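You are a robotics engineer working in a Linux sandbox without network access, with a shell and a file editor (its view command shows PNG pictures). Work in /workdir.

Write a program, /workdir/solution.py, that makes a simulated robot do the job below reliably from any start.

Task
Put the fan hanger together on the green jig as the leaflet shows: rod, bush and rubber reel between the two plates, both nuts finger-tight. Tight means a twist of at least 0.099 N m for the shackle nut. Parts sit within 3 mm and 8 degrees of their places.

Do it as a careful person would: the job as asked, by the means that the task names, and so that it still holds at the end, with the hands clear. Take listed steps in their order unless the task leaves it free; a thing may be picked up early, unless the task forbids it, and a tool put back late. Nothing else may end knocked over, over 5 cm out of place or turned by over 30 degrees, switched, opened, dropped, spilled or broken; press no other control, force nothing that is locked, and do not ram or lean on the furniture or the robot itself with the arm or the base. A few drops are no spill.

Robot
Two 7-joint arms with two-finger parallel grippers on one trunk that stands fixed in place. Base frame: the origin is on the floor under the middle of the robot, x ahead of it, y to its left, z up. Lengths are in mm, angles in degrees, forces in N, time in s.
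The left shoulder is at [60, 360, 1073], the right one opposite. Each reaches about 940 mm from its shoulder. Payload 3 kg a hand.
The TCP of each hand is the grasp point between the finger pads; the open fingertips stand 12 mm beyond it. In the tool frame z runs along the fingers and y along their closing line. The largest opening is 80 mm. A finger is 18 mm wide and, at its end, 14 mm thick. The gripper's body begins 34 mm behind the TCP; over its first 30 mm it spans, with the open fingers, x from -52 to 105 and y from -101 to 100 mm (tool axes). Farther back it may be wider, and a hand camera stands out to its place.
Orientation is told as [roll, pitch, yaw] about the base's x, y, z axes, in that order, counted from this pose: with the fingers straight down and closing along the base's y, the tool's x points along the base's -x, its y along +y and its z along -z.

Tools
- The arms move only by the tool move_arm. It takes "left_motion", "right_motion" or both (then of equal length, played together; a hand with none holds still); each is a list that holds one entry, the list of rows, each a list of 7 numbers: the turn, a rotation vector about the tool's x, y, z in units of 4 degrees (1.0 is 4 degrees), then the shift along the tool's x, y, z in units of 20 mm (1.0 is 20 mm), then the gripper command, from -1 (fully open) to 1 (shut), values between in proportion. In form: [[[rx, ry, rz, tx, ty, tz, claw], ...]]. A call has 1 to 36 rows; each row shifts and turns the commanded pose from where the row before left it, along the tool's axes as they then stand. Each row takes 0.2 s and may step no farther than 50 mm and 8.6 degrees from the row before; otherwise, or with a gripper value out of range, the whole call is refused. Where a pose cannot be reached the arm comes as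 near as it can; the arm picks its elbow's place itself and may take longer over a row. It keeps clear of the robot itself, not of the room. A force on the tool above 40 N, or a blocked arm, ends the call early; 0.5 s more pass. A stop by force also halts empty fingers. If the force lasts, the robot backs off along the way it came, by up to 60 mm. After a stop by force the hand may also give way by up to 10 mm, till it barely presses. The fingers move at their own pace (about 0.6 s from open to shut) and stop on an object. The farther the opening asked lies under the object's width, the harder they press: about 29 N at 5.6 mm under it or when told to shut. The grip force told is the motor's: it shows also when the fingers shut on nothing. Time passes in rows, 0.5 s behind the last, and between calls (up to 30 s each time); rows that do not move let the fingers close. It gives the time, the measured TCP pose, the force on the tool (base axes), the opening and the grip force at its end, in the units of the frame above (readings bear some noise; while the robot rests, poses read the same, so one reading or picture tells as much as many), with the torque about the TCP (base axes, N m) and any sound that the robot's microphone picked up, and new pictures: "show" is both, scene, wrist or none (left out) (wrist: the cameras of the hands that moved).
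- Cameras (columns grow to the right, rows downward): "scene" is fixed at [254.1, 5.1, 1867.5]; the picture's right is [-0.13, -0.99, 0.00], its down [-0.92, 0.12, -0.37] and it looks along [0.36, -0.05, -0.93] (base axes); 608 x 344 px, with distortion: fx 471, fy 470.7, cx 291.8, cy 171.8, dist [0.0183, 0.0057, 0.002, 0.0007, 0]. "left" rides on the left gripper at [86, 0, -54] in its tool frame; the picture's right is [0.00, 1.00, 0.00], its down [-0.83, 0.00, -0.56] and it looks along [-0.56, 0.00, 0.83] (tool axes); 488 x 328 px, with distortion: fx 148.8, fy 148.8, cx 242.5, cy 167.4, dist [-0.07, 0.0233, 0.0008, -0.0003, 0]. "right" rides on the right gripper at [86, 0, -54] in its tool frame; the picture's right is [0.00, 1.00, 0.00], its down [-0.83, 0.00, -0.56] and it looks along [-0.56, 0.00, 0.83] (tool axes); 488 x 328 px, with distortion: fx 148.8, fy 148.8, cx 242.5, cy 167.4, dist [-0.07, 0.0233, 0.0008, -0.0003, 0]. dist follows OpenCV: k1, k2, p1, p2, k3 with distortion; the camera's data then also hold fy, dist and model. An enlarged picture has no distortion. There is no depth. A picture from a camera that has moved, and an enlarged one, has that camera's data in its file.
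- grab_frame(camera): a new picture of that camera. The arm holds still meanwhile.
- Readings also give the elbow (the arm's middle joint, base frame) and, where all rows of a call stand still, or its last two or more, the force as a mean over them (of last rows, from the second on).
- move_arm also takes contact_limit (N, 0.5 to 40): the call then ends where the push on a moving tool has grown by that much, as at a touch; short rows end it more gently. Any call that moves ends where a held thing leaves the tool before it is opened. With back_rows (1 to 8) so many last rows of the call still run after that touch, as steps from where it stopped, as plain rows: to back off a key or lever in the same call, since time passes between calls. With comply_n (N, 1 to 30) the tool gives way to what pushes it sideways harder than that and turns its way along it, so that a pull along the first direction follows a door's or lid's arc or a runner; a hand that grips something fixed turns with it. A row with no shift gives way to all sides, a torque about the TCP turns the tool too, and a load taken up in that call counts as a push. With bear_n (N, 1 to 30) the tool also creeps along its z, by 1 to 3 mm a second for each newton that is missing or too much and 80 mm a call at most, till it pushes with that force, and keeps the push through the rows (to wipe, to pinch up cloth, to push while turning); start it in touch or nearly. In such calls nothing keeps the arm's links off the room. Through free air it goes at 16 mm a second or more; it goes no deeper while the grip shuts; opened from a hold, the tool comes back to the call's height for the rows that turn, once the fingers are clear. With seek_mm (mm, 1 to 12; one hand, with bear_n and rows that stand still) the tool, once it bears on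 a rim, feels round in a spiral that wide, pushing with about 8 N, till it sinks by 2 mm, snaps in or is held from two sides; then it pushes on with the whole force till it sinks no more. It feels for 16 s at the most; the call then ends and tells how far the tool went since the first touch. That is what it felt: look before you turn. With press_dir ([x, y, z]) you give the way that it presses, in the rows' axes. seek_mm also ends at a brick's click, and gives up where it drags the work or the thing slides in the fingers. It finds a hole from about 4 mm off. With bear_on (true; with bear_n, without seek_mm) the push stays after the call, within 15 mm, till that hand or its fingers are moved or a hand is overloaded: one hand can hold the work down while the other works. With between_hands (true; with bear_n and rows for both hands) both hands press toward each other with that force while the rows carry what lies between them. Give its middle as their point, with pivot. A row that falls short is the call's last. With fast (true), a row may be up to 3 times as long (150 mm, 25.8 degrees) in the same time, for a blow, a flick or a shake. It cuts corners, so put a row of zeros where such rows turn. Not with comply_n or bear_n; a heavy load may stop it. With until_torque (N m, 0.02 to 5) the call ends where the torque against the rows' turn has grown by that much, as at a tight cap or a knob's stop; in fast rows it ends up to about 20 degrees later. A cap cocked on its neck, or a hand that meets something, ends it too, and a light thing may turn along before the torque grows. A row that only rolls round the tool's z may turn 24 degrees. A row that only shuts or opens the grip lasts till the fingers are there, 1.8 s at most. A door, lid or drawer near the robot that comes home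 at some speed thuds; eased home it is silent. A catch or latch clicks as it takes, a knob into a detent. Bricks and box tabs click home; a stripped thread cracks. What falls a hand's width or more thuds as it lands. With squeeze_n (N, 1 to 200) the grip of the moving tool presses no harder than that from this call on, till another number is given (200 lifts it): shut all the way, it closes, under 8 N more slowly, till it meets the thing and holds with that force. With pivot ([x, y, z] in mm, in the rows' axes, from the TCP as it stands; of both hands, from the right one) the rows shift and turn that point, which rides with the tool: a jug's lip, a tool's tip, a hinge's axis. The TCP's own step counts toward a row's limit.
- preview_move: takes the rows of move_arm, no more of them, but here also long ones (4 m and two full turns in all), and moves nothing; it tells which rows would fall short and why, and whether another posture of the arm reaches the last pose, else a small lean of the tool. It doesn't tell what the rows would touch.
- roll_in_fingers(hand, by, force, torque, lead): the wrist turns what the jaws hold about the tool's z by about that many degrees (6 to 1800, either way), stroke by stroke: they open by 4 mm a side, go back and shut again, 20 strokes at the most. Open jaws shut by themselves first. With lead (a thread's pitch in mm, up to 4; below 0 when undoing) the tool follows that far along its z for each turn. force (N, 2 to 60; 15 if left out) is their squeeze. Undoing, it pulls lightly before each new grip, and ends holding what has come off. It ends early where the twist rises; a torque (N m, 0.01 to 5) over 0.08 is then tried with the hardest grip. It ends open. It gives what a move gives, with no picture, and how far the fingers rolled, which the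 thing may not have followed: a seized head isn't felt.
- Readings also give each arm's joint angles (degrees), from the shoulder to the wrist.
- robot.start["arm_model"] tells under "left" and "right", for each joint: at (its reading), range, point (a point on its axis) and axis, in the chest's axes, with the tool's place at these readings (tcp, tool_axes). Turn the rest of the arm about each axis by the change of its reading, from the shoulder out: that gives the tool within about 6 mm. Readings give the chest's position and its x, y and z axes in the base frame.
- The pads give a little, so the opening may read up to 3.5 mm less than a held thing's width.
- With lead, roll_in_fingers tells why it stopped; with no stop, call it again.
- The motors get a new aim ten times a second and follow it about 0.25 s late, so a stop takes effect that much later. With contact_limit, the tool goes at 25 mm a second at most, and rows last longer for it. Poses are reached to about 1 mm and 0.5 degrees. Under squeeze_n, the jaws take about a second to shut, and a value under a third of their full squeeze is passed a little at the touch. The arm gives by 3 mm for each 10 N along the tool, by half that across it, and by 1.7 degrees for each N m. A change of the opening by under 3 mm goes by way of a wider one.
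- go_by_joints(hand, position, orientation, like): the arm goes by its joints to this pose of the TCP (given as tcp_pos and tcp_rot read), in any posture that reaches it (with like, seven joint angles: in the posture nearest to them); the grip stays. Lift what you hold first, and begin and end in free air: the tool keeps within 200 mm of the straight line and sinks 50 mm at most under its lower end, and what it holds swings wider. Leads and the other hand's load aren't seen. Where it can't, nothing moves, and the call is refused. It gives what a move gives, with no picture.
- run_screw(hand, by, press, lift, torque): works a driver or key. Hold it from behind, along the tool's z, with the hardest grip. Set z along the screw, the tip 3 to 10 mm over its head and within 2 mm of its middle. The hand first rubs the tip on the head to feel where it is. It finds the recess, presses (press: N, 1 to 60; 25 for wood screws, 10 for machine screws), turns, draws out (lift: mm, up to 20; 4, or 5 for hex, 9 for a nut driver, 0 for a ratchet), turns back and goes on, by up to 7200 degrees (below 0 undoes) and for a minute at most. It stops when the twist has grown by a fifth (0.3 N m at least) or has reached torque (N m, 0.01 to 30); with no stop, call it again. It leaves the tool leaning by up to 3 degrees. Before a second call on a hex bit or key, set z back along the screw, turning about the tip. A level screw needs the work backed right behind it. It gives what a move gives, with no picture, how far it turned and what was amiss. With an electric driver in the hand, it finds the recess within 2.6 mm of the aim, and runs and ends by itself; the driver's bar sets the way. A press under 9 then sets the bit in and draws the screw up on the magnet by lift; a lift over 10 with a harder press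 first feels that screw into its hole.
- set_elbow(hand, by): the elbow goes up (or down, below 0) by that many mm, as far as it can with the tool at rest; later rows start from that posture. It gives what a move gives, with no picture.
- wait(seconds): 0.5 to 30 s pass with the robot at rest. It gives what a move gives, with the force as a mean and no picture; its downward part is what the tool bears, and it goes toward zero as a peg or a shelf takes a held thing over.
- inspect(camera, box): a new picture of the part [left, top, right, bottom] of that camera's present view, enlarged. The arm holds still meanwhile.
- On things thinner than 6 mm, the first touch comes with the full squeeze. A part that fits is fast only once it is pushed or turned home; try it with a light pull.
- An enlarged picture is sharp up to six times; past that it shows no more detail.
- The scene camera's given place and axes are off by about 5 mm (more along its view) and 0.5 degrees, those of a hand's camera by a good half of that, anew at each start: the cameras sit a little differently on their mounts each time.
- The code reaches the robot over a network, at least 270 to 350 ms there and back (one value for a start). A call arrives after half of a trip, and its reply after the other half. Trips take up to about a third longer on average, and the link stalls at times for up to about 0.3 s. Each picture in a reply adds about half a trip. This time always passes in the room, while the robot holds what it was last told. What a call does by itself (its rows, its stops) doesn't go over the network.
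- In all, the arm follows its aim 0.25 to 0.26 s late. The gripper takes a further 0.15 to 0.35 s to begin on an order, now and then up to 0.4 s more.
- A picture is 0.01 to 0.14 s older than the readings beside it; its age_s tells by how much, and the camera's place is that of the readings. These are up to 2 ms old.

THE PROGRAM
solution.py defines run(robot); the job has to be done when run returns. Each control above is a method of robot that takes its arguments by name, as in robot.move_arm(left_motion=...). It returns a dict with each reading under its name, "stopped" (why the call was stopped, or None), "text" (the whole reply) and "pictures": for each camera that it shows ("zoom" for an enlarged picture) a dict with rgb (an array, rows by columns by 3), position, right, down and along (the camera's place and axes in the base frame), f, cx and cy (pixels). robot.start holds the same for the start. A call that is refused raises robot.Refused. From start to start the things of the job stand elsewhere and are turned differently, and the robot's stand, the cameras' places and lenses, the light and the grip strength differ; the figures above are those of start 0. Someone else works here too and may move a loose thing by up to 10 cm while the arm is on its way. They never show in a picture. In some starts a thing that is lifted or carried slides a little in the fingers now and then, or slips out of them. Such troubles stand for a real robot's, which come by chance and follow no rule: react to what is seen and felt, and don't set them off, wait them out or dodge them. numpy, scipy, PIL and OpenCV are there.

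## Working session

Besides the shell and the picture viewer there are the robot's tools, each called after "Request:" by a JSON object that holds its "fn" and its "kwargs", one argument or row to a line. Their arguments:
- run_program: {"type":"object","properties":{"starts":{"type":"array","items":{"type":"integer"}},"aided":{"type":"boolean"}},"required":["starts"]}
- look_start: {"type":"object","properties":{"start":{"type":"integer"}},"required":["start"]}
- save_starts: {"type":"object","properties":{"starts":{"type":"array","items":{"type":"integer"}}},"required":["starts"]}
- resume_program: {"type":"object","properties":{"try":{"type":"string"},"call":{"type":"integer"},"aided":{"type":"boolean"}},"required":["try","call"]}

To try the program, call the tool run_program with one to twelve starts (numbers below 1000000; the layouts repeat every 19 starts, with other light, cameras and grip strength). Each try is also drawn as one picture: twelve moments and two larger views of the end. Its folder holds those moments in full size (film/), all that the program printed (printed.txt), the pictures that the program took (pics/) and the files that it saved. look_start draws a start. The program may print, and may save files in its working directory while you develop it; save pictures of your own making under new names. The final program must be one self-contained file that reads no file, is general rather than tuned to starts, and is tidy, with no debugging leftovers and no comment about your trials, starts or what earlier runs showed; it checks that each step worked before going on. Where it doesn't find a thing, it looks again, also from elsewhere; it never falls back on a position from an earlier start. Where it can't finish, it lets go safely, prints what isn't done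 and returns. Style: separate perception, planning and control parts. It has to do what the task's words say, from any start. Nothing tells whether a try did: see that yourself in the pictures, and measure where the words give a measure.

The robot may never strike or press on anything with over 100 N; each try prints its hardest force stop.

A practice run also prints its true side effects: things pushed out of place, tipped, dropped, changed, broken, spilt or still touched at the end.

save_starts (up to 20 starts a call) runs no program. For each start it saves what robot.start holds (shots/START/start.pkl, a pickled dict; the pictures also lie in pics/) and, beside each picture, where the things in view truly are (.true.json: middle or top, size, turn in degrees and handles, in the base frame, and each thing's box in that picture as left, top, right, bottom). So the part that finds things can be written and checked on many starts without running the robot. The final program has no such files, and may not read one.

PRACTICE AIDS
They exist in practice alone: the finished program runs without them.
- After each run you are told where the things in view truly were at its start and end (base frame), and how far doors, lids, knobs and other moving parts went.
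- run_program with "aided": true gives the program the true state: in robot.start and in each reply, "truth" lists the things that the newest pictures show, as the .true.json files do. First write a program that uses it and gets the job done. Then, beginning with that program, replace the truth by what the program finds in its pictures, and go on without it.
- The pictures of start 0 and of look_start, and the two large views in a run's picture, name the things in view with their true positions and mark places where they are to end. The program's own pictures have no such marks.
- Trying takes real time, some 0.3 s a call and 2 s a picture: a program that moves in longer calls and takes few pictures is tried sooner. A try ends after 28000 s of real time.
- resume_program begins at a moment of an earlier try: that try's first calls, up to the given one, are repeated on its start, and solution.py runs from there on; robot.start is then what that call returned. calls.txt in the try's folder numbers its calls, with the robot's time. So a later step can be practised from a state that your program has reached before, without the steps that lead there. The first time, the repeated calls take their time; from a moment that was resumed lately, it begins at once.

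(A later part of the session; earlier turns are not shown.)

```bash
cd /workdir && cat src/d_finding.py
```

```text
def green_bars(view):
    """Poses, but for a half turn, of the middles of green things as large as the jig.

    Several shades are tried, as sunlight makes the green yellowish or pale.
    """
    red, green, blue = cv2.split(view.rgb)
    for over_red, over_blue in ((1.12, 1.12), (1.04, 1.12), (0.95, 1.12), (1.04, 1.0), (0.97, 1.02)):
        labels, _ = ndimage.label((green > over_red * red) & (green > over_blue * blue) & (green > 30),
                                  np.ones((3, 3)))
        for label in np.flatnonzero(np.bincount(labels.ravel())[1:] > 150) + 1:
            points = view.at_height(np.argwhere(labels == label)[:, ::-1], BENCH + 8)
            middle, (length, width), yaw = cv2.minAreaRect(points[:, :2].astype(np.float32))
            if length < width:
                length, width, yaw = width, length, yaw + 90
            if 260 < length < 305 and 35 < width < 100 and 350 < np.hypot(*middle) < 1000:
                yield Pose([*middle, BENCH], turn(Z, yaw))


def find_jig(views, bar):
    """The jig's pose from that of a green bar, or None where the edges do not bear it out."""
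    view = min(views, key=lambda view: flat_distance(view.camera.p, bar.p))
    origin = Pose(-(JIG.low + JIG.high) / 2 * X)
    poses = [bar.spun(end + yaw) @ origin for end in (0, 180) for yaw in np.arange(-6, 6.1, 0.75)]
    score, pose = search(view, JIG, poses, grid(27 * X, 27 * Y, 1.5), 1.0)[0]
    return pose if score > 0.5 else None


def stereo_heights(views):
    """For each of some views taken side by side, the height of what its pixels show."""
    def mean(image):
        return cv2.blur(image, (7, 7))

    greys = [view.tone.mean(2) for view in views]
    greys = [grey - cv2.GaussianBlur(grey, (0, 0), 4) for grey in greys]
    eyes = np.array([view.camera.p for view in views])
    top = eyes[:, 2].mean()
    levels = top - 1 / np.linspace(1 / (top - BENCH + 15), 1 / 90, 130)
    for view, grey in zip(views, greys):
        neighbours = np.argsort(np.linalg.norm(eyes - view.camera.p, axis=1))[1:4]
        level = mean(grey)
        spread = mean(grey * grey) - level * level + 1e-4
        best, height = np.full_like(grey, 0.55), np.full_like(grey, np.nan)
        for z in levels:
            to_plane, likeness = np.linalg.inv(view.from_plane(z)), []
            for k in neighbours:
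                other = warp(greys[k], views[k].from_plane(z) @ to_plane, grey.shape[::-1])
                other_level = mean(other)
                likeness.append(2 * (mean(grey * other) - level * other_level)
                                / (spread + mean(other * other) - other_level * other_level))
            best_two = (sum(likeness) - np.min(likeness, axis=0)) / 2
            height[best_two > best] = z
            best = np.maximum(best, best_two)
        yield height


def surface_points(views):
    """Points on the bench and on all that stands there, where the views agree on them."""
    heights, agreed = list(stereo_heights(views)), []
    for view, height in zip(views, heights):
        pixels = np.dstack(np.meshgrid(*map(np.arange, view.size)))
        points = view.at_height(pixels, np.nan_to_num(height))
        gaps = np.array([height - cv2.remap(other_height, other.project(points).astype(np.float32),
                                            None, cv2.INTER_NEAREST, borderValue=np.nan)
                         for other, other_height in zip(views, heights)])
        agreed.append(points[((abs(gaps) < 4).sum(0) >= 3) & ~(gaps > 25).any(0)])
    cube = np.array([6, 6, 4])
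    cubes, counts = np.unique(np.vstack(agreed) // cube, axis=0, return_counts=True)
    points = (cubes[counts >= 3] + 0.5) * cube
    return points[KDTree(points).query_ball_point(points, 22, return_length=True) >= 18]


class Overlay:
    """Several views laid over each other on level planes, where edges at that height add up."""

    CELL = 1.25

    def __init__(self, views, middle, half_size):
        self.views, self.low = views, middle[:2] - half_size
        self.size = [int(2 * half / self.CELL) for half in half_size]
        self._fields = {}

    def edge_field(self, z):
        if z not in self._fields:
            from_cells = np.c_[np.eye(3, 2) * self.CELL, [*self.low, 1]]
            total, count = 0, 0.3
            for view in self.views:
                tone = warp(view.tone, view.from_plane(z) @ from_cells, self.size)
                seen = cv2.erode((tone[..., 0] > 0).astype(np.float32), np.ones((7, 7)))[..., None]
                total, count = total + seen * edge_directions(tone, 0.5, 0.03), count + seen
            self._fields[z] = total / count
        return self._fields[z]

    def suggest(self, kind, rest, count=30):
        """The poses at which the outline of a resting part, seen from above, shows best."""
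        shape = kind.shape
        index = shape.seen_from(rest.inverse()(1e4 * Z))
        heights = rest(shape.points[index])[:, 2]
        z = round(np.median(heights))
        index = index[abs(heights - z) < 3]
        weights = shape.lengths[index, None] / shape.lengths[index].sum()
        radius = np.linalg.norm(rest(shape.points[index])[:, :2], axis=1).max()
        half = int(radius / self.CELL) + 2
        layers = cv2.split(self.edge_field(z))
        best, best_yaw = np.zeros_like(layers[0]), np.zeros_like(layers[0])
        for yaw in np.arange(0, kind.period if rest.R[2, 2] > 0.9 else 360, 170 / radius):
            pose = Pose(R=turn(Z, yaw)) @ rest
            column, row = np.rint(pose(shape.points[index])[:, :2] / self.CELL + half).astype(int).T
            tx, ty, _ = pose.R @ shape.tangents[index].T
            kernel = np.zeros((2 * half + 1, 2 * half + 1, 2), np.float32)
            np.add.at(kernel, (row, column), np.c_[ty * ty - tx * tx, -2 * tx * ty] * weights)
            score = sum(cv2.filter2D(layer, -1, part, borderType=cv2.BORDER_CONSTANT)
                        for layer, part in zip(layers, cv2.split(kernel)))
            best_yaw[score > best] = yaw
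            best = np.maximum(best, score)
        peaks = np.argwhere((best == ndimage.maximum_filter(best, 9)) & (best > 0.2))
        return [Pose([*(self.low + self.CELL * peak[::-1]), 0], turn(Z, best_yaw[tuple(peak)])) @ rest
                for peak in peaks[np.argsort(-best[tuple(peaks.T)])][:count]]

    def rate(self, part):
        """Fits a suggested part to the nearest views and tells how well it matches them."""
        middle, shape = part.middle, part.kind.shape
        views = sorted((view for view in self.views if view.contains(view.project(middle), 15)),
                       key=lambda view: np.linalg.norm(view.camera.p - middle))[:4]
        pose = fit(views, shape, part.pose, [3, 3, 0.3, 0, 0, 10], reaches=(2, 1.5, 1))
        part.pose = pose.shifted((part.pose.p - pose.p) * Z)
        return sum(match(view, shape, pose)[0] for view in views) / max(len(views), 1.5)

    def find(self, kind, count, doubt):
        """Up to count parts of a kind, the likeliest first; doubt(part) lowers a part's rating."""
        rated, found = [], []
        for rest in kind.rests:
            parts = (Part(kind, pose) for pose in self.suggest(kind, rest))
            rated += [(self.rate(part) - doubt(part), part) for part in parts if doubt(part) < 1]
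            found = []
            for score, part in sorted(rated, key=lambda entry: -entry[0]):
                least = 0.38 if kind is BOLT and part.upright else 0.57
                if score > least and not any(other.covers(part.middle, 5) for _, other in found):
                    found.append((score, part))
            if sum(score > 0.68 for score, _ in found) >= count:
                break
        return [part for _, part in found[:count]]

    def stand_under(self, parts, kind, stand, offsets):
        """A list of the stand, if any, that the parts of a kind lie on, at one of some offsets."""
        stands = [Part(stand, Pose([*part.pose.p[:2], BENCH], part.pose.R).spun(end + yaw) @ Pose(offset * Y))
                  for part in parts if part.kind is kind
                  for end, yaw, offset in itertools.product((0, 180), (0, -4, 4), offsets)]
        ratings = [max(self.rate(candidate), self.rate(candidate)) for candidate in stands]
        return [stands[np.argmax(ratings)]] if max(ratings, default=0) > SEEN else []


def turns_about_z(pose, span, step):
    return [Pose(pose.p, turn(Z, yaw) @ pose.R) for yaw in np.arange(-span, span + 0.01, step)]


def best_roll(views, pose):
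    """The rod, turned about its length till its cross holes are where the views show them."""
    return max((pose @ Pose(R=turn(X, roll)) for roll in range(-90, 90, 5)),
               key=lambda rolled: sum(evidence(view, ROD.shape, rolled) for view in views))


def changed_spots(before, after, kind, former, known):
    """Where a view shows sharp edges that an earlier one from its place did not; the likeliest first.

    New edges tell nothing where the known parts are, and little where parts have been taken away.
    """
    def sharpness(tone):
        return np.sqrt(sum(cv2.Sobel(tone, -1, *order, scale=1 / 8) ** 2 for order in ((1, 0), (0, 1))).mean(2))

    then = warp(before.tone, before.from_plane(BENCH + 5) @ np.linalg.inv(after.from_plane(BENCH + 5)), after.size)
    weights = cv2.erode(np.float32(then[..., 0] > 3), np.ones((9, 9)))
    for parts, weight in ((former, 0.25), (known, 0)):
        for shape, pose in (part.body for part in parts):
            cv2.fillConvexPoly(weights, cv2.convexHull(np.int32(after.project(pose(shape.corners)))), weight)
    fresh = np.clip(sharpness(after.tone) - 1.3 * cv2.dilate(sharpness(then), None) - FAINT_EDGE, 0, 0.1)
    size = kind.radius * after.scale(after.at_height(after.centre, BENCH))
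    fresh = size ** 2 * cv2.GaussianBlur(fresh * cv2.erode(weights, np.ones((9, 9)), borderValue=0), (0, 0),
                                         size / 2, borderType=cv2.BORDER_CONSTANT)
    peaks = np.argwhere((fresh == ndimage.maximum_filter(fresh, int(1.5 * size))) & (fresh > 0.6))
    return list(after.at_height(peaks[np.argsort(-fresh[tuple(peaks.T)])][:3, ::-1], BENCH + 10))


def fallen_poses(views, kind, spot):
    """Poses near a spot, at all the tilts of a kind, in which its shape suits two views best."""
    shape, pace = kind.shape, 1.2 + kind.radius / 60
    around = grid(*np.eye(2, 3) * (18 + 0.6 * kind.radius), pace)
    for tilt in kind.tilts:
        tilted, yaws = turn(Y if kind.long else X, tilt), (360 if tilt else kind.period)
        poses = [Pose(views[0].at_height(views[0].project(spot), BENCH + z), turn(Z, yaw) @ tilted)
                 @ Pose(-kind.middle)
                 for z in (4, 22, 42) for yaw in np.arange(0, yaws, 150 * pace / kind.radius)]
        for _, pose in search(views[0], shape, poses, around, 0.5 * pace)[:6]:
            sight = unit(views[0].camera.p - pose(kind.middle))
            _, pose = search(views[1], shape, [pose], grid(30 * sight, 0 * X, 1.0), 0.5 * pace)[0]
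            pose = fit(views, shape, pose, [9] * 6, reaches=np.geomspace(max(kind.radius / 12, 2.5), 0.6, 8))
            yield best_roll(views, pose) if kind is ROD else pose


def recognize(views, kind, spot, others, blockers, lenience=0.0):
    """A part near a spot, however it lies, that two views show and that is none of the others."""
    def possible(part):
        shown, whole = (sum(view.outline(*part.body, hiding)[3].sum() for view in views)
                        for hiding in (blockers, ()))
        return BENCH - 6 < part.foot < BENCH + 58 and shown > 0.5 * whole and not any(
            other.kind is kind and np.linalg.norm(other.middle - part.middle) < 6 for other in others)

    def likeliest(poses, count):
        parts = filter(possible, (Part(kind, pose, askew=True) for pose in poses))
        return sorted(parts, key=lambda part: -sum(evidence(view, *part.body, blockers) for view in views))[:count]

    rough = [part.pose for part in likeliest(fallen_poses(views, kind, spot), 4)]
    nudges = [[0, 0, z, 0, 0, spin * (kind.period == 60)] for z in (-1.2, 0, 1.2) for spin in (-20, 0, 20)]
    polished = [fit(views, kind.shape, pose.nudged(nudge), [9] * 6, reaches=[0.9] * 5, blockers=blockers)
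                for pose in rough for nudge in np.unique(nudges, axis=0)]
    for part in likeliest(rough + polished, 1):
        if np.mean([match(view, *part.body, blockers=blockers) for view in views]) > kind.likeness - lenience:
            return part.ends_up()[0]
    return None


def locate(views, part, blockers):
    """A resting part near where it is expected, or None if the last view does not show it.

    The first view, from above, gives its place; a second one, from aside, its height.
    A view in which it is mostly hidden tells nothing new.
    """
    kind, view = part.kind, views[-1]
    if view.outline(*part.body, blockers)[3].sum() < 0.5 * view.outline(*part.body)[3].sum():
        return part.pose
    view.blockers += blockers
    spin = 0 if kind.period == ROUND and part.upright else 20
    sights = [unit(view.camera.p - part.middle) for view in views]
    parallax = np.linalg.norm(np.cross(sights[0], sights[-1]))
    if len(views) == 1:
        poses = turns_about_z(part.pose, *((30, 6) if kind.period == 60 else (6, 2)))
        shifts = grid(9 * X, 9 * Y, 0.7)
    else:
        poses = [part.pose]
        shifts = grid(12 * parallax * sights[0], 2 * view.camera.R[:, 0], 0.5)
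    _, start = search(view, kind.shape, poses, shifts, 0.4)[0]
    tilt = 8 * parallax * part.askew
    freedom = [9, 9, 3 * parallax ** 2, tilt, tilt, spin]
    pose = fit(views, kind.shape, Pose(part.pose.p, start.R), freedom, start=start)
    if kind is ROD and part.askew:
        pose = fit(views, kind.shape, best_roll(views, pose), freedom)
    sunk = BENCH - Part(kind, pose).foot
    if sunk > 0.5:
        pose = fit(views, kind.shape, pose.shifted(sunk * Z), [9, 9, 0, 0, 0, spin])
    alone = fit([view], kind.shape, pose, [1, 1, 0, 0, 0, 0], reaches=(1, 0.5))
    return pose if match(view, kind.shape, alone)[0] > SEEN else None


def locate_held(view, kind, tool, gripped, blockers=()):
    """Where a part sits in the tool's frame, given how it was gripped; None if it does not show.

    It may have slid up or down between the pads, and turned about their closing line.
    """
    shape, before = kind.shape, tool @ gripped
    axes = turn(Z, heading(tool.R[:, 1]) - 90)
    freedom = [0.15, 0.5, 0.5, 1, 2, 0.2 if kind.period == ROUND else 4]
    pad = Pose(tool(PAD * Z), tool.R)
    poses = [pad @ Pose(R=turn(Y, pitch)) @ pad.inverse() @ before for pitch in range(-24, 25, 2)]
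    guesses = [(1.0, before)]
    for trust, aside in ((0.92, 0 * X), (0.75, 4 * X), (0.75, 2 * Y)):
        found = search(view, shape, poses, grid(15 * Z, axes @ aside, 0.5) - 4 * Z, 0.3, blockers)
        guesses += [(trust - 0.006 * angle_between(pose.R[:, 2], before.R[:, 2]), pose)
                    for _, pose in found[:2]]
    fits = [(trust, fit([view], shape, pose, freedom, axes, blockers=blockers))
            for trust, pose in guesses]
    _, pose = max(fits, key=lambda entry: entry[0] * evidence(view, shape, entry[1], blockers))
    return tool.inverse() @ pose if match(view, shape, pose, blockers=blockers)[0] > SEEN else None


class Scene:
    """What is known of the bench. Each arm has its own measure of the jig's pose."""

    def __init__(self):
        self.jig = {}
        self.fitted = {}          # step: the pose of its part in the jig's frame
        self.loose = []
        self.laid_out = []        # the parts as they were first seen
        self.stands = []          # what they were laid out on
        self.mistaken = []        # parts that were not there on a close look
        self.surface = np.zeros((0, 3))
        self.clutter = np.zeros((0, 3))

    @property
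    def next_step(self):
        return next(step for step in STEPS if step not in self.fitted)

    def assembly(self, side, without=None):
        return [Part(step.kind, self.jig[side] @ pose)
                for step, pose in self.fitted.items() if step is not without]

    def bodies(self, side, without=None):
        """The jig and the parts on it."""
        return [(JIG, self.jig[side]), *(part.body for part in self.assembly(side, without))]

    def missing(self, kind):
        return (sum(step.kind is kind and step not in self.fitted for step in STEPS)
                - sum(part.kind is kind for part in self.loose))

    def add_parts(self, overlay, side):
        """Looks for all parts whose place is not known; what is found is clutter no more."""
        def doubt(part):
            taken = any(other.covers(point, 4) for other in self.loose + self.assembly(side)
                        for point in (part.middle, part.pose.p))
            afloat = (part.foot > BENCH + 3 and not part.kind.long
                      and not JIG.near(self.jig[side], part.pose.p, 6))
            return taken + afloat + 0.12 * sum(other.kind is part.kind and other.upright == part.upright
                                               and flat_distance(other.middle, part.middle) < 6
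                                               for other in self.mistaken)

        for kind in KINDS:
            if self.missing(kind) > 0:
                self.loose = overlay.find(kind, self.missing(kind), doubt) + self.loose
        self.laid_out = self.laid_out or [Part(part.kind, part.pose) for part in self.loose]
        self.stands = [*overlay.stand_under(self.laid_out, PLATE, BOARD, (-22.5, 22.5)),
                       *overlay.stand_under(self.laid_out, ROD, CRADLE, (0,))]
        for shape, pose in self.bodies(side) + [part.body for part in self.loose + self.stands]:
            self.clutter = self.clutter[~shape.near(pose, self.clutter, 22)]

    def set_surface(self, points):
        self.surface, self.clutter = points, points[points[:, 2] > BENCH + 9]

    def refit_jig(self, side, view, blockers=()):
        blockers = [*blockers, *(part.body for part in self.assembly(side))]
        self.jig[side] = fit([view], JIG, self.jig[side], [0.7, 0.7, 0, 0, 0, 0.03],
                             reaches=(2.2, 1.5, 1, 0.7, 0.5), blockers=blockers)

    def see_fitted(self, side, view, step, pose, freedom, blockers=()):
        """A step's part near a pose in the jig's frame, or None if the view does not show it."""
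        blockers = [*blockers, *self.bodies(side, without=step),
                    *(part.body for part in self.loose if part.askew)]
        jig, shape = self.jig[side], step.kind.shape
        _, nearby = search(view, shape, [jig @ pose], grid(2 * X, 2 * Y, 0.4), 0.3, blockers)[0]
        fits = [fit([view], shape, jig @ pose, freedom, blockers=blockers, start=start)
                for start in (None, nearby)]
        scores = [match(view, shape, pose, blockers=blockers)[0] for pose in fits]
        best = fits[int(scores[1] > scores[0] + 0.05)]
        return jig.inverse() @ best if max(scores) > SEEN - 0.08 else None
```

```bash
cd /workdir && cat src/c_vision.py src/e_planning.py
```

```text
# ======================================================================================
# Perception: shapes are fitted to the edges in enlarged pictures of the hand cameras
# ======================================================================================

FAINT_EDGE = 0.02        # change of log brightness for each pixel that just counts as an edge
EDGE_ERROR = 0.3         # how far off a millimetre of edge may be seen
SEEN = 0.5               # the share of a part's edges that a close view has to show
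CAMERA_MOUNT = Pose([86, 0, -54], turn(Y, -34.2) @ turn(Z, 90))
FINGER = Shape([box(-9, 9, -1.5, 12.5, -5, 12),
                Solid(rectangle(-10.5, 10.5, 6.5, 14, -5), rectangle(-10.5, 10.5, 17, 27, -25))])
PALM = Shape([box(-25, 25, -100, 100, -100, -33)], spacing=50)


def hand_bodies(tool, opening):
    """What the hand puts in the way of its own camera."""
    return [(PALM, tool), *((FINGER, tool.spun(a) @ Pose(opening / 2 * Y)) for a in (0, 180))]


def lens(picture):
    """The camera matrix and the distortion of a picture."""
    matrix = [[picture["f"], 0, picture["cx"]],
              [0, picture.get("fy", picture["f"]), picture["cy"]], [0, 0, 1]]
    return np.array(matrix, float), np.array(picture.get("dist", np.zeros(5)), float)


def warp(image, to_image, size):
    return cv2.warpPerspective(image, to_image, size, flags=cv2.INTER_LINEAR | cv2.WARP_INVERSE_MAP)


def edge_directions(tone, blur, faint):
    """Edge direction as (cos 2a, sin 2a), near zero where there is no clear edge."""
    gx, gy = (cv2.Sobel(tone, -1, *order, scale=1 / 8) for order in ((1, 0), (0, 1)))
    xx, yy, xy = (cv2.GaussianBlur(cv2.transform(a * b, np.full((1, 3), 1 / 3)), (0, 0), blur)
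                  for a, b in ((gx, gx), (gy, gy), (gx, gy)))
    total = xx + yy + faint ** 2 / max(blur, 1.0)
    return np.dstack([(xx - yy) / total, 2 * xy / total])


class View:
    """A picture without distortion, the camera's pose, and the shapes that stand in its way."""

    def __init__(self, picture, correction=Pose(), blockers=()):
        self.rgb = np.asarray(picture["rgb"], np.float32)
        self.size = np.array(self.rgb.shape[1::-1])
        self.f, self.centre = picture["f"], np.array([picture["cx"], picture["cy"]])
        self.matrix = np.c_[np.eye(3, 2) * self.f, [*self.centre, 1]]
        matrix, distortion = lens(picture)
        if distortion.any():
            self.rgb = cv2.undistort(self.rgb, matrix, distortion, None, self.matrix)
        axes = np.column_stack([picture["right"], picture["down"], picture["along"]])
        self.reported = Pose(picture["position"], Rotation.from_matrix(axes).as_matrix())
        self.camera = self.reported @ correction
        self.blockers = list(blockers)
        self.tone = cv2.GaussianBlur(np.log(self.rgb + 30), (0, 0), 0.7)
        self._fields = {}

    def correct(self, correction):
        self.camera = self.reported @ correction

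    def project(self, points):
        q = (np.asarray(points) - self.camera.p) @ self.camera.R
        return q[..., :2] / np.maximum(q[..., 2:], 1.0) * self.f + self.centre

    def rays(self, pixels):
        xy = (np.asarray(pixels, float) - self.centre) / self.f
        return np.concatenate([xy, np.ones_like(xy[..., :1])], -1) @ self.camera.R.T

    def at_height(self, pixels, z):
        rays = self.rays(pixels)
        drop = np.asarray(z - self.camera.p[2])[..., None]
        return self.camera.p + rays * drop / np.minimum(rays[..., 2:], -1e-3)

    def scale(self, point):
        """Pixels for each mm at a point."""
        return self.f / max((point - self.camera.p) @ self.camera.R[:, 2], 30.0)

    def contains(self, pixels, border=3):
        return ((pixels > border) & (pixels < self.size - 1 - border)).all(-1)

    def from_plane(self, z):
        """The homography from x and y at a height to the picture."""
        return self.matrix @ self.camera.R.T @ np.column_stack([X, Y, z * Z - self.camera.p])

    def edge_field(self, blur):
        blur = round(max(blur, 0.5) * 2) / 2
        if blur not in self._fields:
            self._fields[blur] = cv2.GaussianBlur(edge_directions(self.tone, blur, FAINT_EDGE),
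                                                  (0, 0), 0.7 * blur)
        return self._fields[blur]

    def outline(self, shape, pose, blockers=()):
        """The shape's visible edge points: indices, pixels, edge normals and lengths."""
        index = shape.seen_from(pose.inverse()(self.camera.p))
        points = pose(shape.points[index])
        keep = self.contains(self.project(points))
        for other, other_pose in (*self.blockers, *blockers):
            keep[keep] = ~other.hides(other_pose, self.camera.p, points[keep], -0.15)
        index, points = index[keep], points[keep]
        pixels = self.project(points)
        tangents = shape.tangents[index] @ pose.R.T
        along = unit(self.project(points + 0.05 * tangents) - pixels)
        across = np.linalg.norm(np.cross(tangents, unit(points - self.camera.p)), axis=1)
        return index, pixels, np.c_[-along[:, 1], along[:, 0]], shape.lengths[index] * across

    def nearest_edges(self, pixels, normals, reach):
        """Along each normal, the offset of the best edge within reach, and its clearness."""
        steps = np.arange(-np.ceil(reach) - 1, np.ceil(reach) + 1.1, 0.5)
        line = pixels[:, None] + steps[None, :, None] * normals[:, None]
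        sideways = np.c_[-normals[:, 1], normals[:, 0]][:, None]
        profile = np.mean([cv2.remap(self.tone, (line + k * sideways).astype(np.float32), None,
                                     cv2.INTER_LINEAR, borderMode=cv2.BORDER_REPLICATE)
                           for k in (-1.5, 0, 1.5)], axis=0)
        contrast = np.sqrt(((profile[:, 2:] - profile[:, :-2]) ** 2).mean(2))
        slope = np.linalg.norm(np.exp(profile[:, 2:]) - np.exp(profile[:, :-2]), axis=2)
        before, here, after = slope[:, :-2], slope[:, 1:-1], slope[:, 2:]
        steps, contrast = steps[2:-2], contrast[:, 1:-1] * ((here >= before) & (here > after))
        best = (np.sqrt(contrast) * np.exp(-0.5 * (steps / (0.6 * reach)) ** 2)).argmax(1)
        at = np.arange(len(pixels)), best
        bend = np.minimum(before[at] - 2 * here[at] + after[at], -1e-6)
        offsets = steps[best] + np.clip(0.25 * (before[at] - after[at]) / bend, -0.5, 0.5)
        return offsets, contrast[at] ** 2 / (contrast[at] ** 2 + (2 * FAINT_EDGE) ** 2)


def edge_equations(view, shape, pose, reach, blockers=()):
    """Weighted linear equations that pull the shape's edges onto the picture's.

    Gives the derivatives by a nudge of the shape and of the camera, and the misses.
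    """
    index, pixels, normals, lengths = view.outline(shape, pose, blockers)
    if len(index) == 0:
        return np.zeros((0, 6)), np.zeros((0, 6)), np.zeros(0)
    local = shape.points[index]
    q = view.camera.inverse()(pose(local))
    mm = q[:, 2] / view.f
    reach = max(reach / np.median(mm), 2.0)
    offsets, clearness = view.nearest_edges(pixels, normals, reach)
    weights = np.sqrt(lengths * clearness / (1 + (offsets / (0.3 * reach)) ** 2)) / EDGE_ERROR
    in_camera = np.c_[normals, -(normals * q[:, :2]).sum(1) / q[:, 2]] * weights[:, None]
    in_shape = in_camera @ view.camera.R.T @ pose.R
    return (np.c_[in_shape, np.radians(np.cross(local, in_shape))],
            -np.c_[in_camera, np.radians(np.cross(q, in_camera))], offsets * mm * weights)


def fit(views, shape, guess, freedom, axes=np.eye(3), reaches=(1.5, 1.0, 0.7, 0.5, 0.4, 0.4),
        blockers=(), start=None):
    """The pose at which the shape's edges match the views.

    freedom tells how far it is likely to be from the guess, along and about the given axes.
    """
    pose = start or guess
    stiffness = 1 / np.maximum(freedom, 1e-3)
    for reach in reaches:
        equations = [edge_equations(view, shape, pose, reach, blockers) for view in views]
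        to_axes = np.kron(np.eye(2), axes.T @ pose.R)
        away = np.r_[(pose.p - guess.p) @ axes, turn_vector(pose.R @ guess.R.T) @ axes]
        matrix = np.vstack([e[0] for e in equations] + [stiffness[:, None] * to_axes])
        misses = np.concatenate([e[2] for e in equations] + [-stiffness * away])
        pose = pose.nudged(np.linalg.lstsq(matrix, misses, rcond=None)[0])
    return pose


def match(view, shape, pose, shifts=np.zeros((1, 3)), tolerance=0.15, blockers=(), most=600):
    """For each shift of the pose, the share of the shape's edges that the picture shows."""
    index, _, normals, lengths = view.outline(shape, pose, blockers)
    if lengths.sum() < 15:
        return np.zeros(len(shifts))
    thin = slice(None, None, len(index) // most + 1)
    points, (nx, ny), lengths = pose(shape.points[index[thin]]), normals[thin].T, lengths[thin]
    pixels = view.project(points + shifts[:, None]).astype(np.float32)
    seen = cv2.remap(view.edge_field(tolerance * view.scale(points.mean(0))), pixels, None,
                     cv2.INTER_LINEAR)
    return (seen * np.c_[nx * nx - ny * ny, 2 * nx * ny]).sum(2) @ lengths / lengths.sum()


def evidence(view, shape, pose, blockers=()):
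    """The length of the edges that match beyond chance; it compares unlike poses fairly."""
    length = view.outline(shape, pose, blockers)[3].sum()
    return length * (match(view, shape, pose, blockers=blockers)[0] - 0.3)


def grid(first, second, step):
    """Shifts out to plus and minus two vectors, about a step apart."""
    spans = [np.linspace(-1, 1, 2 * int(np.ceil(np.linalg.norm(v) / step)) + 1)[:, None] * v
             for v in (first, second)]
    return (spans[0][:, None] + spans[1][None]).reshape(-1, 3)


def search(view, shape, poses, shifts, tolerance, blockers=()):
    """Each pose at its best shift, as (match, pose), the best first."""
    found = []
    for pose in poses:
        scores = match(view, shape, pose, shifts, tolerance, blockers, most=200)
        found.append((float(scores.max()), pose.shifted(shifts[scores.argmax()])))
    return sorted(found, key=lambda entry: -entry[0])


def calibrate(views, jig, jig_freedom):
    """From views of the jig at several turns of one hand: its camera's correction and the jig."""
    correction, guess = Pose(), jig
    free = [0, 1, 5]
    for reach in (6, 5, 4, 3, 2, 1.5, 1, 0.7, 0.5, 0.5):
        equations = [edge_equations(view, JIG, jig, reach) for view in views]
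        moved = guess.inverse() @ jig
        away = np.r_[moved.p[:2], turn_vector(moved.R)[2], correction.p, turn_vector(correction.R)]
        stiffness = 1 / np.r_[jig_freedom, 2, 2, 3, 0.15, 0.15, 0.15]
        matrix = np.vstack([np.c_[e[0][:, free], e[1]] for e in equations] + [np.diag(stiffness)])
        misses = np.concatenate([e[2] for e in equations] + [-stiffness * away])
        step = np.linalg.lstsq(matrix, misses, rcond=None)[0]
        jig = jig.nudged(np.r_[step[:2], 0, 0, 0, step[2]])
        correction = correction.nudged(step[3:])
        for view in views:
            view.correct(correction)
    return correction, jig


# ======================================================================================
# Planning: grasps and routes that the arms can reach and where the hands have room
# ======================================================================================

SIGN = {"left": 1, "right": -1}
DOWN = np.diag([-1.0, 1.0, -1.0])
FINGERTIPS = rectangle(-9, 9, -9, 9, 12)
FLANGE = -207 * Z
WRIST = np.vstack([ring(80, y, 16)[:, [0, 2, 1]] for y in np.linspace(-130, 58, 9)])     # the left one
CLEAR = BENCH + 64       # what is this high passes over every part
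LEANS = (0, 10, -10, 20, -20, -23, 30, 38, 45)
RELAY_COST = 25.0        # of setting a part down on the way and taking it anew


def tool_axes(yaw, lean=0.0, bank=0.0):
    """Fingers down and turned by yaw; a lean lifts the camera, a bank one end of the closing line."""
    return turn(Z, yaw) @ turn(X, bank) @ turn(Y, lean) @ DOWN


def tool_yaw(tool):
    return heading(tool.R[:, 1]) - 90


def shoulder(side):
    return np.array([60.0, 360.0 * SIGN[side], 1073.0])


def wrist(side, tool):
    """The middle of the wrist, which stands off the tool's axis toward the shoulder, along its x."""
    return (tool @ Pose(FLANGE)).spun(heading(tool.inverse()(shoulder(side)))) @ Pose(88 * X)


def spare_reach(side, tool):
    """How much farther the wrist could go from the shoulder."""
    return 715 - np.linalg.norm(wrist(side, tool).p - shoulder(side))


def wrist_roll(side, tool):
    """How far the last joint is from the middle of its range, which ends at 164."""
    bearing = heading(tool(FLANGE) - shoulder(side))
    return wrap(tool_yaw(tool) - bearing + 45 * SIGN[side])


def upright_tool(side, point, roll):
    """The upright tool with a given wrist roll, as near to a point as is easy to reach."""
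    out = (point - shoulder(side)) * [1, 1, 0]
    point = point - unit(out) * max(np.linalg.norm(out) - 775, 0)
    return Pose(point, tool_axes(heading(out) - 45 * SIGN[side] + roll))


def lifted_to(tool, height, points=FINGERTIPS):
    """The tool raised so that none of its points is under a height."""
    return tool.shifted(max(height - tool(points)[:, 2].min(), 0) * Z)


@lru_cache
def hand_points(opening):
    """Points that fill the hand, in the tool's frame."""
    finger = np.vstack([lattice(-9, 9, 0, 14, -5, 12, 3.6), lattice(-10, 10, 5, 21, -15, -8, 7),
                        lattice(-10, 10, 10, 30, -34, -18, 7)]) + opening / 2 * Y
    return np.vstack([finger, finger * [1, -1, 1],
                      lattice(-30, 30, -103, 103, -32, -32, 7),
                      lattice(-32, 32, -103, 103, -100, -40, 16),
                      lattice(-52, 45, -25, 25, -100, -36, 8),
                      lattice(62, 107, -20, 20, -75, -34, 7),
                      lattice(-42, 42, -42, 42, -290, -100, 21)])


def arm_points(side, tool, points):
    """Where the hand's points and those of the wrist are."""
    return np.vstack([tool(points), wrist(side, tool)(WRIST * [1, SIGN[side], 1])])


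def load_points(kind, held):
    return held(kind.shape.points[::len(kind.shape.points) // 300 + 1])


def between(side, start, end, step=40.0):
    """Poses from start to end, a row apart; the wrist turns the way that its range allows."""
    swing = wrap(tool_yaw(end) - tool_yaw(start))
    swing += 360 * round((wrist_roll(side, end) - wrist_roll(side, start) - swing) / 360)
    tilt = turn_vector(start.R.T @ turn(Z, -swing) @ end.R)
    count = int(max(np.linalg.norm(end.p - start.p) / step,
                    (abs(swing) + np.linalg.norm(tilt)) / 7.5)) + 1
    return [Pose(start.p + t * (end.p - start.p), turn(Z, t * swing) @ start.R @ turn(tilt, t))
            for t in np.arange(1, count + 1) / count]


class Terrain:
    """The height of what stands on the bench, on a grid of 1 mm."""

    CORNER, SIZE = np.array([150, -800]), np.array([1000, 1600])

    def __init__(self, points, bodies=()):
        self.heights = np.zeros(self.SIZE, np.float32)
        solids = [pose(solid.corners) for shape, pose in bodies for solid in shape.solids]
        for corners in sorted(solids, key=lambda corners: corners[:, 2].max()):
            outline = cv2.convexHull(np.column_stack(self.cells(corners)[::-1]))
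            cv2.fillConvexPoly(self.heights, outline, corners[:, 2].max())
        dotted = np.zeros_like(self.heights)
        np.maximum.at(dotted, self.cells(points), points[:, 2])
        self.heights = np.maximum(self.heights, cv2.dilate(dotted, np.ones((7, 7))))
        self.padded = self.highest_within(12) + 6

    def cells(self, points):
        return tuple(np.clip(np.rint(points[:, :2] - self.CORNER), 0, self.SIZE - 1).astype(np.int32).T)

    def highest_within(self, radius):
        disc = cv2.getStructuringElement(cv2.MORPH_ELLIPSE, (2 * radius + 1,) * 2)
        return cv2.dilate(self.heights, disc)

    def crowding(self, points):
        """A cost that is high where the points run into something, and low where they come near."""
        cells, z = self.cells(points), points[:, 2]
        inside = np.clip(np.maximum(self.heights[cells], BENCH) - z, 0, 3).sum()
        near = np.clip(self.padded[cells] - z, 0, 3).sum()
        return 15 * np.sqrt(inside) + 0.6 * np.sqrt(near)


def strain(side, tool):
    """The cost of a pose to the arm: for its lean and for coming near the arm's limits."""
    spare, roll = spare_reach(side, tool), abs(wrist_roll(side, tool))
    if spare < -5 or roll > 164:
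        return np.inf
    return (0.3 * angle_between(tool.R[:, 2], -Z) + 0.1 * max(30 - spare, 0) + 2 * max(8 - spare, 0)
            + 0.01 * roll + 0.2 * max(roll - 135, 0) + 3 * max(roll - 156, 0))


def grasps(part, grip):
    """All ways to put a grip on a part from above, as (its pose, the tool's pose, cost)."""
    kind = part.kind
    if kind.long or (part.upright and grip.swing < 90):
        twins = [end.pose.spun(a) for end in part.ends_up() for a in range(0, 360, kind.period)]
        ways = [(pose, heading(pose.R[:, 0]) + side) for pose in twins for side in kind.sides]
    else:
        ways = [(end.pose, heading(end.pose.R[:, 2]) + side)
                for end in part.ends_up() if not part.upright for side in (0, 180)]
    banks = range(-24, 25, 6) if part.askew and kind.long else [0]
    floor = max(part.foot - kind.overhang, BENCH + 0.7)
    tips = np.vstack([FINGERTIPS + s * (grip.opening / 2 + 5) * Y for s in (1, -1)])
    for (pose, camera), lean, bank in itertools.product(ways, LEANS, banks):
        yaw = camera + grip.swing + 180
        pads = Pose(pose(grip.hold) + grip.slide * turn(Z, yaw)[:, 0], tool_axes(yaw, lean, bank))
        skew = 0 if kind is ROD else abs(wrap(angle_between(pads.R[:, 1], pose.R[:, 2]), 90))
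        lowest = lifted_to(pads @ Pose(-PAD * Z), floor, tips)
        for lift in (0, 3, 6) if part.askew else [0]:
            tool = lowest.shifted(lift * Z)
            shallow = max(tool.inverse()(pose(grip.hold))[2] - 10.3, 0)
            yield pose, tool, grip.cost + 2 * skew + lift + 20 * shallow


def resting_poses(kind, held, spot, upright, lying):
    """Poses in which a held part may be left on a spot.

    An upright one may lean about the closing line as far as it still settles on its foot.
    """
    if kind is ROD:
        return [spot.spun(a) @ Pose(R=turn(X, roll)) for a in (0, 180) for roll in range(-88, 89, 4)]
    tilts = [0] if held.R[2, 2] < -0.75 or kind.long else np.linspace(-1, 1, 7) * kind.settles
    poses = [Pose(R=turn(held.R[1], tilt)) for tilt in tilts if upright]
    if lying:
        poses.append(Pose(R=turn(Y, 90) @ turn(Z, -heading(held.R[2]))) @ Pose(-kind.middle))
    poses = [lifted_to(pose, 0, kind.shape.corners) for pose in poses]
    return [spot.spun(a) @ pose for a in range(0, 360, 20) for pose in poses]


@dataclass
class Transfer:
    """Which hand takes a part and how, and the poses at which it may let go of it."""
    cost: float
    side: str
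    part: Part
    grip: Grip
    tool: Pose
    held: Pose
    targets: list
    direct: bool = True


def cost_of(transfer):
    return transfer.cost if transfer else np.inf


class Planner:
    def __init__(self, scene):
        self.scene = scene
        self.shunned = []         # (side, tool) of what was tried and went wrong

    def terrain(self, side, without=None):
        scene = self.scene
        bodies = [part.body for part in scene.loose + scene.stands if part is not without]
        return Terrain(scene.clutter, bodies + (scene.bodies(side, without) if side in scene.jig else []))

    def cost(self, side, tool, points, terrain):
        cost = strain(side, tool)
        if cost == np.inf:
            return cost
        return cost + terrain.crowding(arm_points(side, tool, points)) + 40 * sum(
            side == other_side and flat_distance(tool.p, other.p) < 15
            and np.linalg.norm(turn_vector(tool.R.T @ other.R)) < 25
            for other_side, other in self.shunned)

    def seats(self, side, step):
        """The poses that fulfil a step."""
        return [self.scene.jig[side] @ Pose(step.place).spun(a) for a in range(0, 360, step.period)]

    def seat_of(self, side, part, step):
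        """The seat that a part is in already, or None."""
        mouth, slack = part.kind.mouth, min(200 / part.kind.radius, 9)
        for seat, pose in itertools.product(self.seats(side, step), (part.pose, part.pose.spun(180))):
            if (part.kind is step.kind and np.linalg.norm(pose(mouth) - seat(mouth)) < 2
                    and np.linalg.norm(turn_vector(pose.R.T @ seat.R)) < slack):
                return seat
        return None

    def best_target(self, side, kind, grip, held, targets, terrain):
        """The cost of the target at which the hand has the easiest time, and that target."""
        points, to_tool, costs = hand_points(grip.opening), held.inverse(), []
        for target in targets:
            tool = target @ to_tool
            lifted = lifted_to(tool, Part(kind, target).foot + 1)
            costs.append(self.cost(side, lifted, points, terrain) + 0.8 * angle_between(target.R[:, 2], Z)
                         + 10 * max(lifted.p[2] - tool.p[2] - kind.overhang - 3, 0))
        return min(costs), targets[np.argmin(costs)]

    def best_transfer(self, part, grips, hands, targets_for, limit=np.inf):
        """The cheapest way, under a limit, to bring a part to a target. hands maps sides to their tools."""
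        best, options = None, [(grip, *grasp) for grip in grips for grasp in grasps(part, grip)]
        for side, now in hands.items():
            terrain = self.terrain(side, without=part)
            ways = [(cost + self.cost(side, tool, hand_points(grip.opening), terrain)
                     + 0.01 * (np.linalg.norm(tool.p - now.p) + np.linalg.norm(turn_vector(tool.R.T @ now.R))),
                     grip, pose, tool) for grip, pose, tool, cost in options if cost < limit]
            for cost, grip, pose, tool in sorted(ways, key=lambda way: way[0])[:450]:
                if cost >= limit:
                    break
                held = tool.inverse() @ pose
                targets = targets_for(side, held)
                cost += self.best_target(side, part.kind, grip, held, targets, terrain)[0]
                if cost < limit:
                    best, limit = Transfer(cost, side, part, grip, tool, held, targets), cost
        return best

    def free_spot(self, part, goal):
        """A bare place on the bench that both hands reach, not far off the part's way; or its cradle."""
        scene = self.scene
        if part.kind is ROD:
            return next(first.pose for first in [*scene.laid_out, part] if first.kind is ROD)
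        bodies = [other.body for other in scene.loose + scene.stands] + scene.bodies("left")
        terrain = Terrain(scene.surface, [(shape, pose.shifted(10 * Z)) for shape, pose in bodies])
        seen = cv2.morphologyEx((terrain.heights > 0).astype(np.uint8), cv2.MORPH_CLOSE, np.ones((25, 25)))
        room = cv2.distanceTransform(seen * (terrain.heights < BENCH + 8), cv2.DIST_L2, 5)
        spots = lattice(300, 900, -400, 400, BENCH, BENCH, 8)
        far = np.max([np.linalg.norm((spots - shoulder(side))[:, :2], axis=1) for side in SIGN], axis=0)
        cells = terrain.cells(spots)
        cost = (np.linalg.norm(spots - part.middle, axis=1) + np.linalg.norm(spots - goal, axis=1)
                + 30 * np.maximum(max(42, part.kind.radius + 10) - room[cells], 0) + 30 * np.maximum(far - 780, 0)
                + 3 * np.maximum(cv2.dilate(terrain.heights, np.ones((181, 181)))[cells] - BENCH - 45, 0))
        return Pose(spots[cost.argmin()])

    def relay(self, part, spot, takers, limit):
        """How one of the takers brings a part to a spot, and stands it up there if it can; or None."""
        def on_spot(upright, lying):
            return lambda _, held: resting_poses(kind, held, spot, upright, lying)

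        kind, lies = part.kind, not (part.upright or part.kind.long)
        relay = self.best_transfer(part, kind.grips, takers, on_spot(True, lies and not part.parked), limit)
        limit = min(limit, cost_of(relay))
        if limit > 2 * RELAY_COST and not (relay and part.parked):
            relay = self.best_transfer(part, kind.makeshifts, takers, on_spot(not lies, lies), limit) or relay
        return relay and replace(relay, direct=False)

    def transfer(self, part, step, hands, takers):
        """How one of the takers brings a part to a step's place, or else to a free spot; or None."""
        def to_seat(part, hands):
            return self.best_transfer(part, part.kind.grips, hands, lambda side, _: self.seats(side, step))

        takers = {side: hands[side] for side in takers}
        direct = to_seat(part, takers) if part.kind is step.kind and part.upright else None
        limit = cost_of(direct) - RELAY_COST
        if limit < 0:
            return direct
        spot = self.free_spot(part, self.scene.jig["left"](step.place))
        if direct:
            limit -= cost_of(to_seat(Part(part.kind, spot), hands))
        return self.relay(part, spot, takers, limit) or direct

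    def lookout(self, transfer):
        """A pose over a grasp, drawn back till the camera is over the part if there is room."""
        side, part, tool = transfer.side, transfer.part, transfer.tool
        points, terrain = hand_points(transfer.grip.opening), self.terrain(side)
        tool = lifted_to(tool.shifted(50 * Z), CLEAR, points)
        back = (part.pose(part.kind.focus) - tool(CAMERA_MOUNT.p)) * [1, 1, 0]
        share = min((0.85, 0.6, 0.3, 0), key=lambda share:
                    self.cost(side, tool.shifted(share * back), points, terrain) - 15 * share)
        return tool.shifted(share * back)

    def route(self, side, start, end, points):
        """Poses that lead up, across and down, with the turn where there is room for it."""
        terrain, routes = self.terrain(side), []
        middle = (start.p + end.p) / 2
        for extra, pivot in itertools.product(
                (0, 50, 120, 200), (None, start.p, end.p, middle, middle - 100 * X, middle - 200 * X)):
            first, last = (lifted_to(pose, CLEAR + extra, points) for pose in (start, end))
            stops = [first, last]
            if pivot is not None:
                point = np.array([*pivot[:2], max(first.p[2], last.p[2])])
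                stops[1:1] = [Pose(point, turn(Z, heading(point - shoulder(side))
                                               - heading(pose.p - shoulder(side))) @ pose.R)
                              for pose in stops]
            across = [lifted_to(pose, CLEAR, points) for a, b in itertools.pairwise(stops)
                      for pose in between(side, a, b, 30)]
            poses = between(side, start, first, 20) + across + between(side, last, end, 20)
            trouble = sum(terrain.crowding(arm_points(side, pose, points))
                          + 50 * max(-2 - spare_reach(side, pose), 0) for pose in across)
            routes.append((trouble + 0.5 * len(poses), poses))
            if trouble == 0:
                break
        return min(routes, key=lambda entry: entry[0])[1]

    def strokes(self, step, active):
        """The side, the lean and the range of the tool's yaw, highest first, for turning a nut."""
        options, points = [], hand_points(NUT_GRIP.opening)
        for side in SIGN:
            terrain = self.terrain(side, without=step)
            foot = self.scene.jig[side]([*step.place[:2], NUT_SEAT])
            yaws = tool_yaw(upright_tool(side, foot, 0)) + np.arange(150, -151, -5)
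            for lean in (0, 5, -5, 10, -10, 15, 20, 30):
                tools = [tool_on_nut(foot, yaw, lean) for yaw in yaws]
                runs, count = ndimage.label([terrain.crowding(arm_points(side, tool, points)) < 25
                                             and spare_reach(side, tool) > 3 for tool in tools])
                for run in (yaws[runs == k + 1] for k in range(count)):
                    options.append((np.ptp(run) - 6 * abs(lean) + 30 * (side == active),
                                    side, lean, run[0], run[-1]))
        return max((option for option in options if option[3] - option[4] >= 90), default=[0])[1:]


def tool_on_nut(foot, yaw, lean):
    """The tool on a nut that sits on its bolt, with the fingertips a little over the nut's foot."""
    tool = Pose(foot + NUT_GRIP.hold, tool_axes(yaw, lean)) @ Pose(-2 * PAD * Z)
    return lifted_to(tool, foot[2] + 2.5)
```

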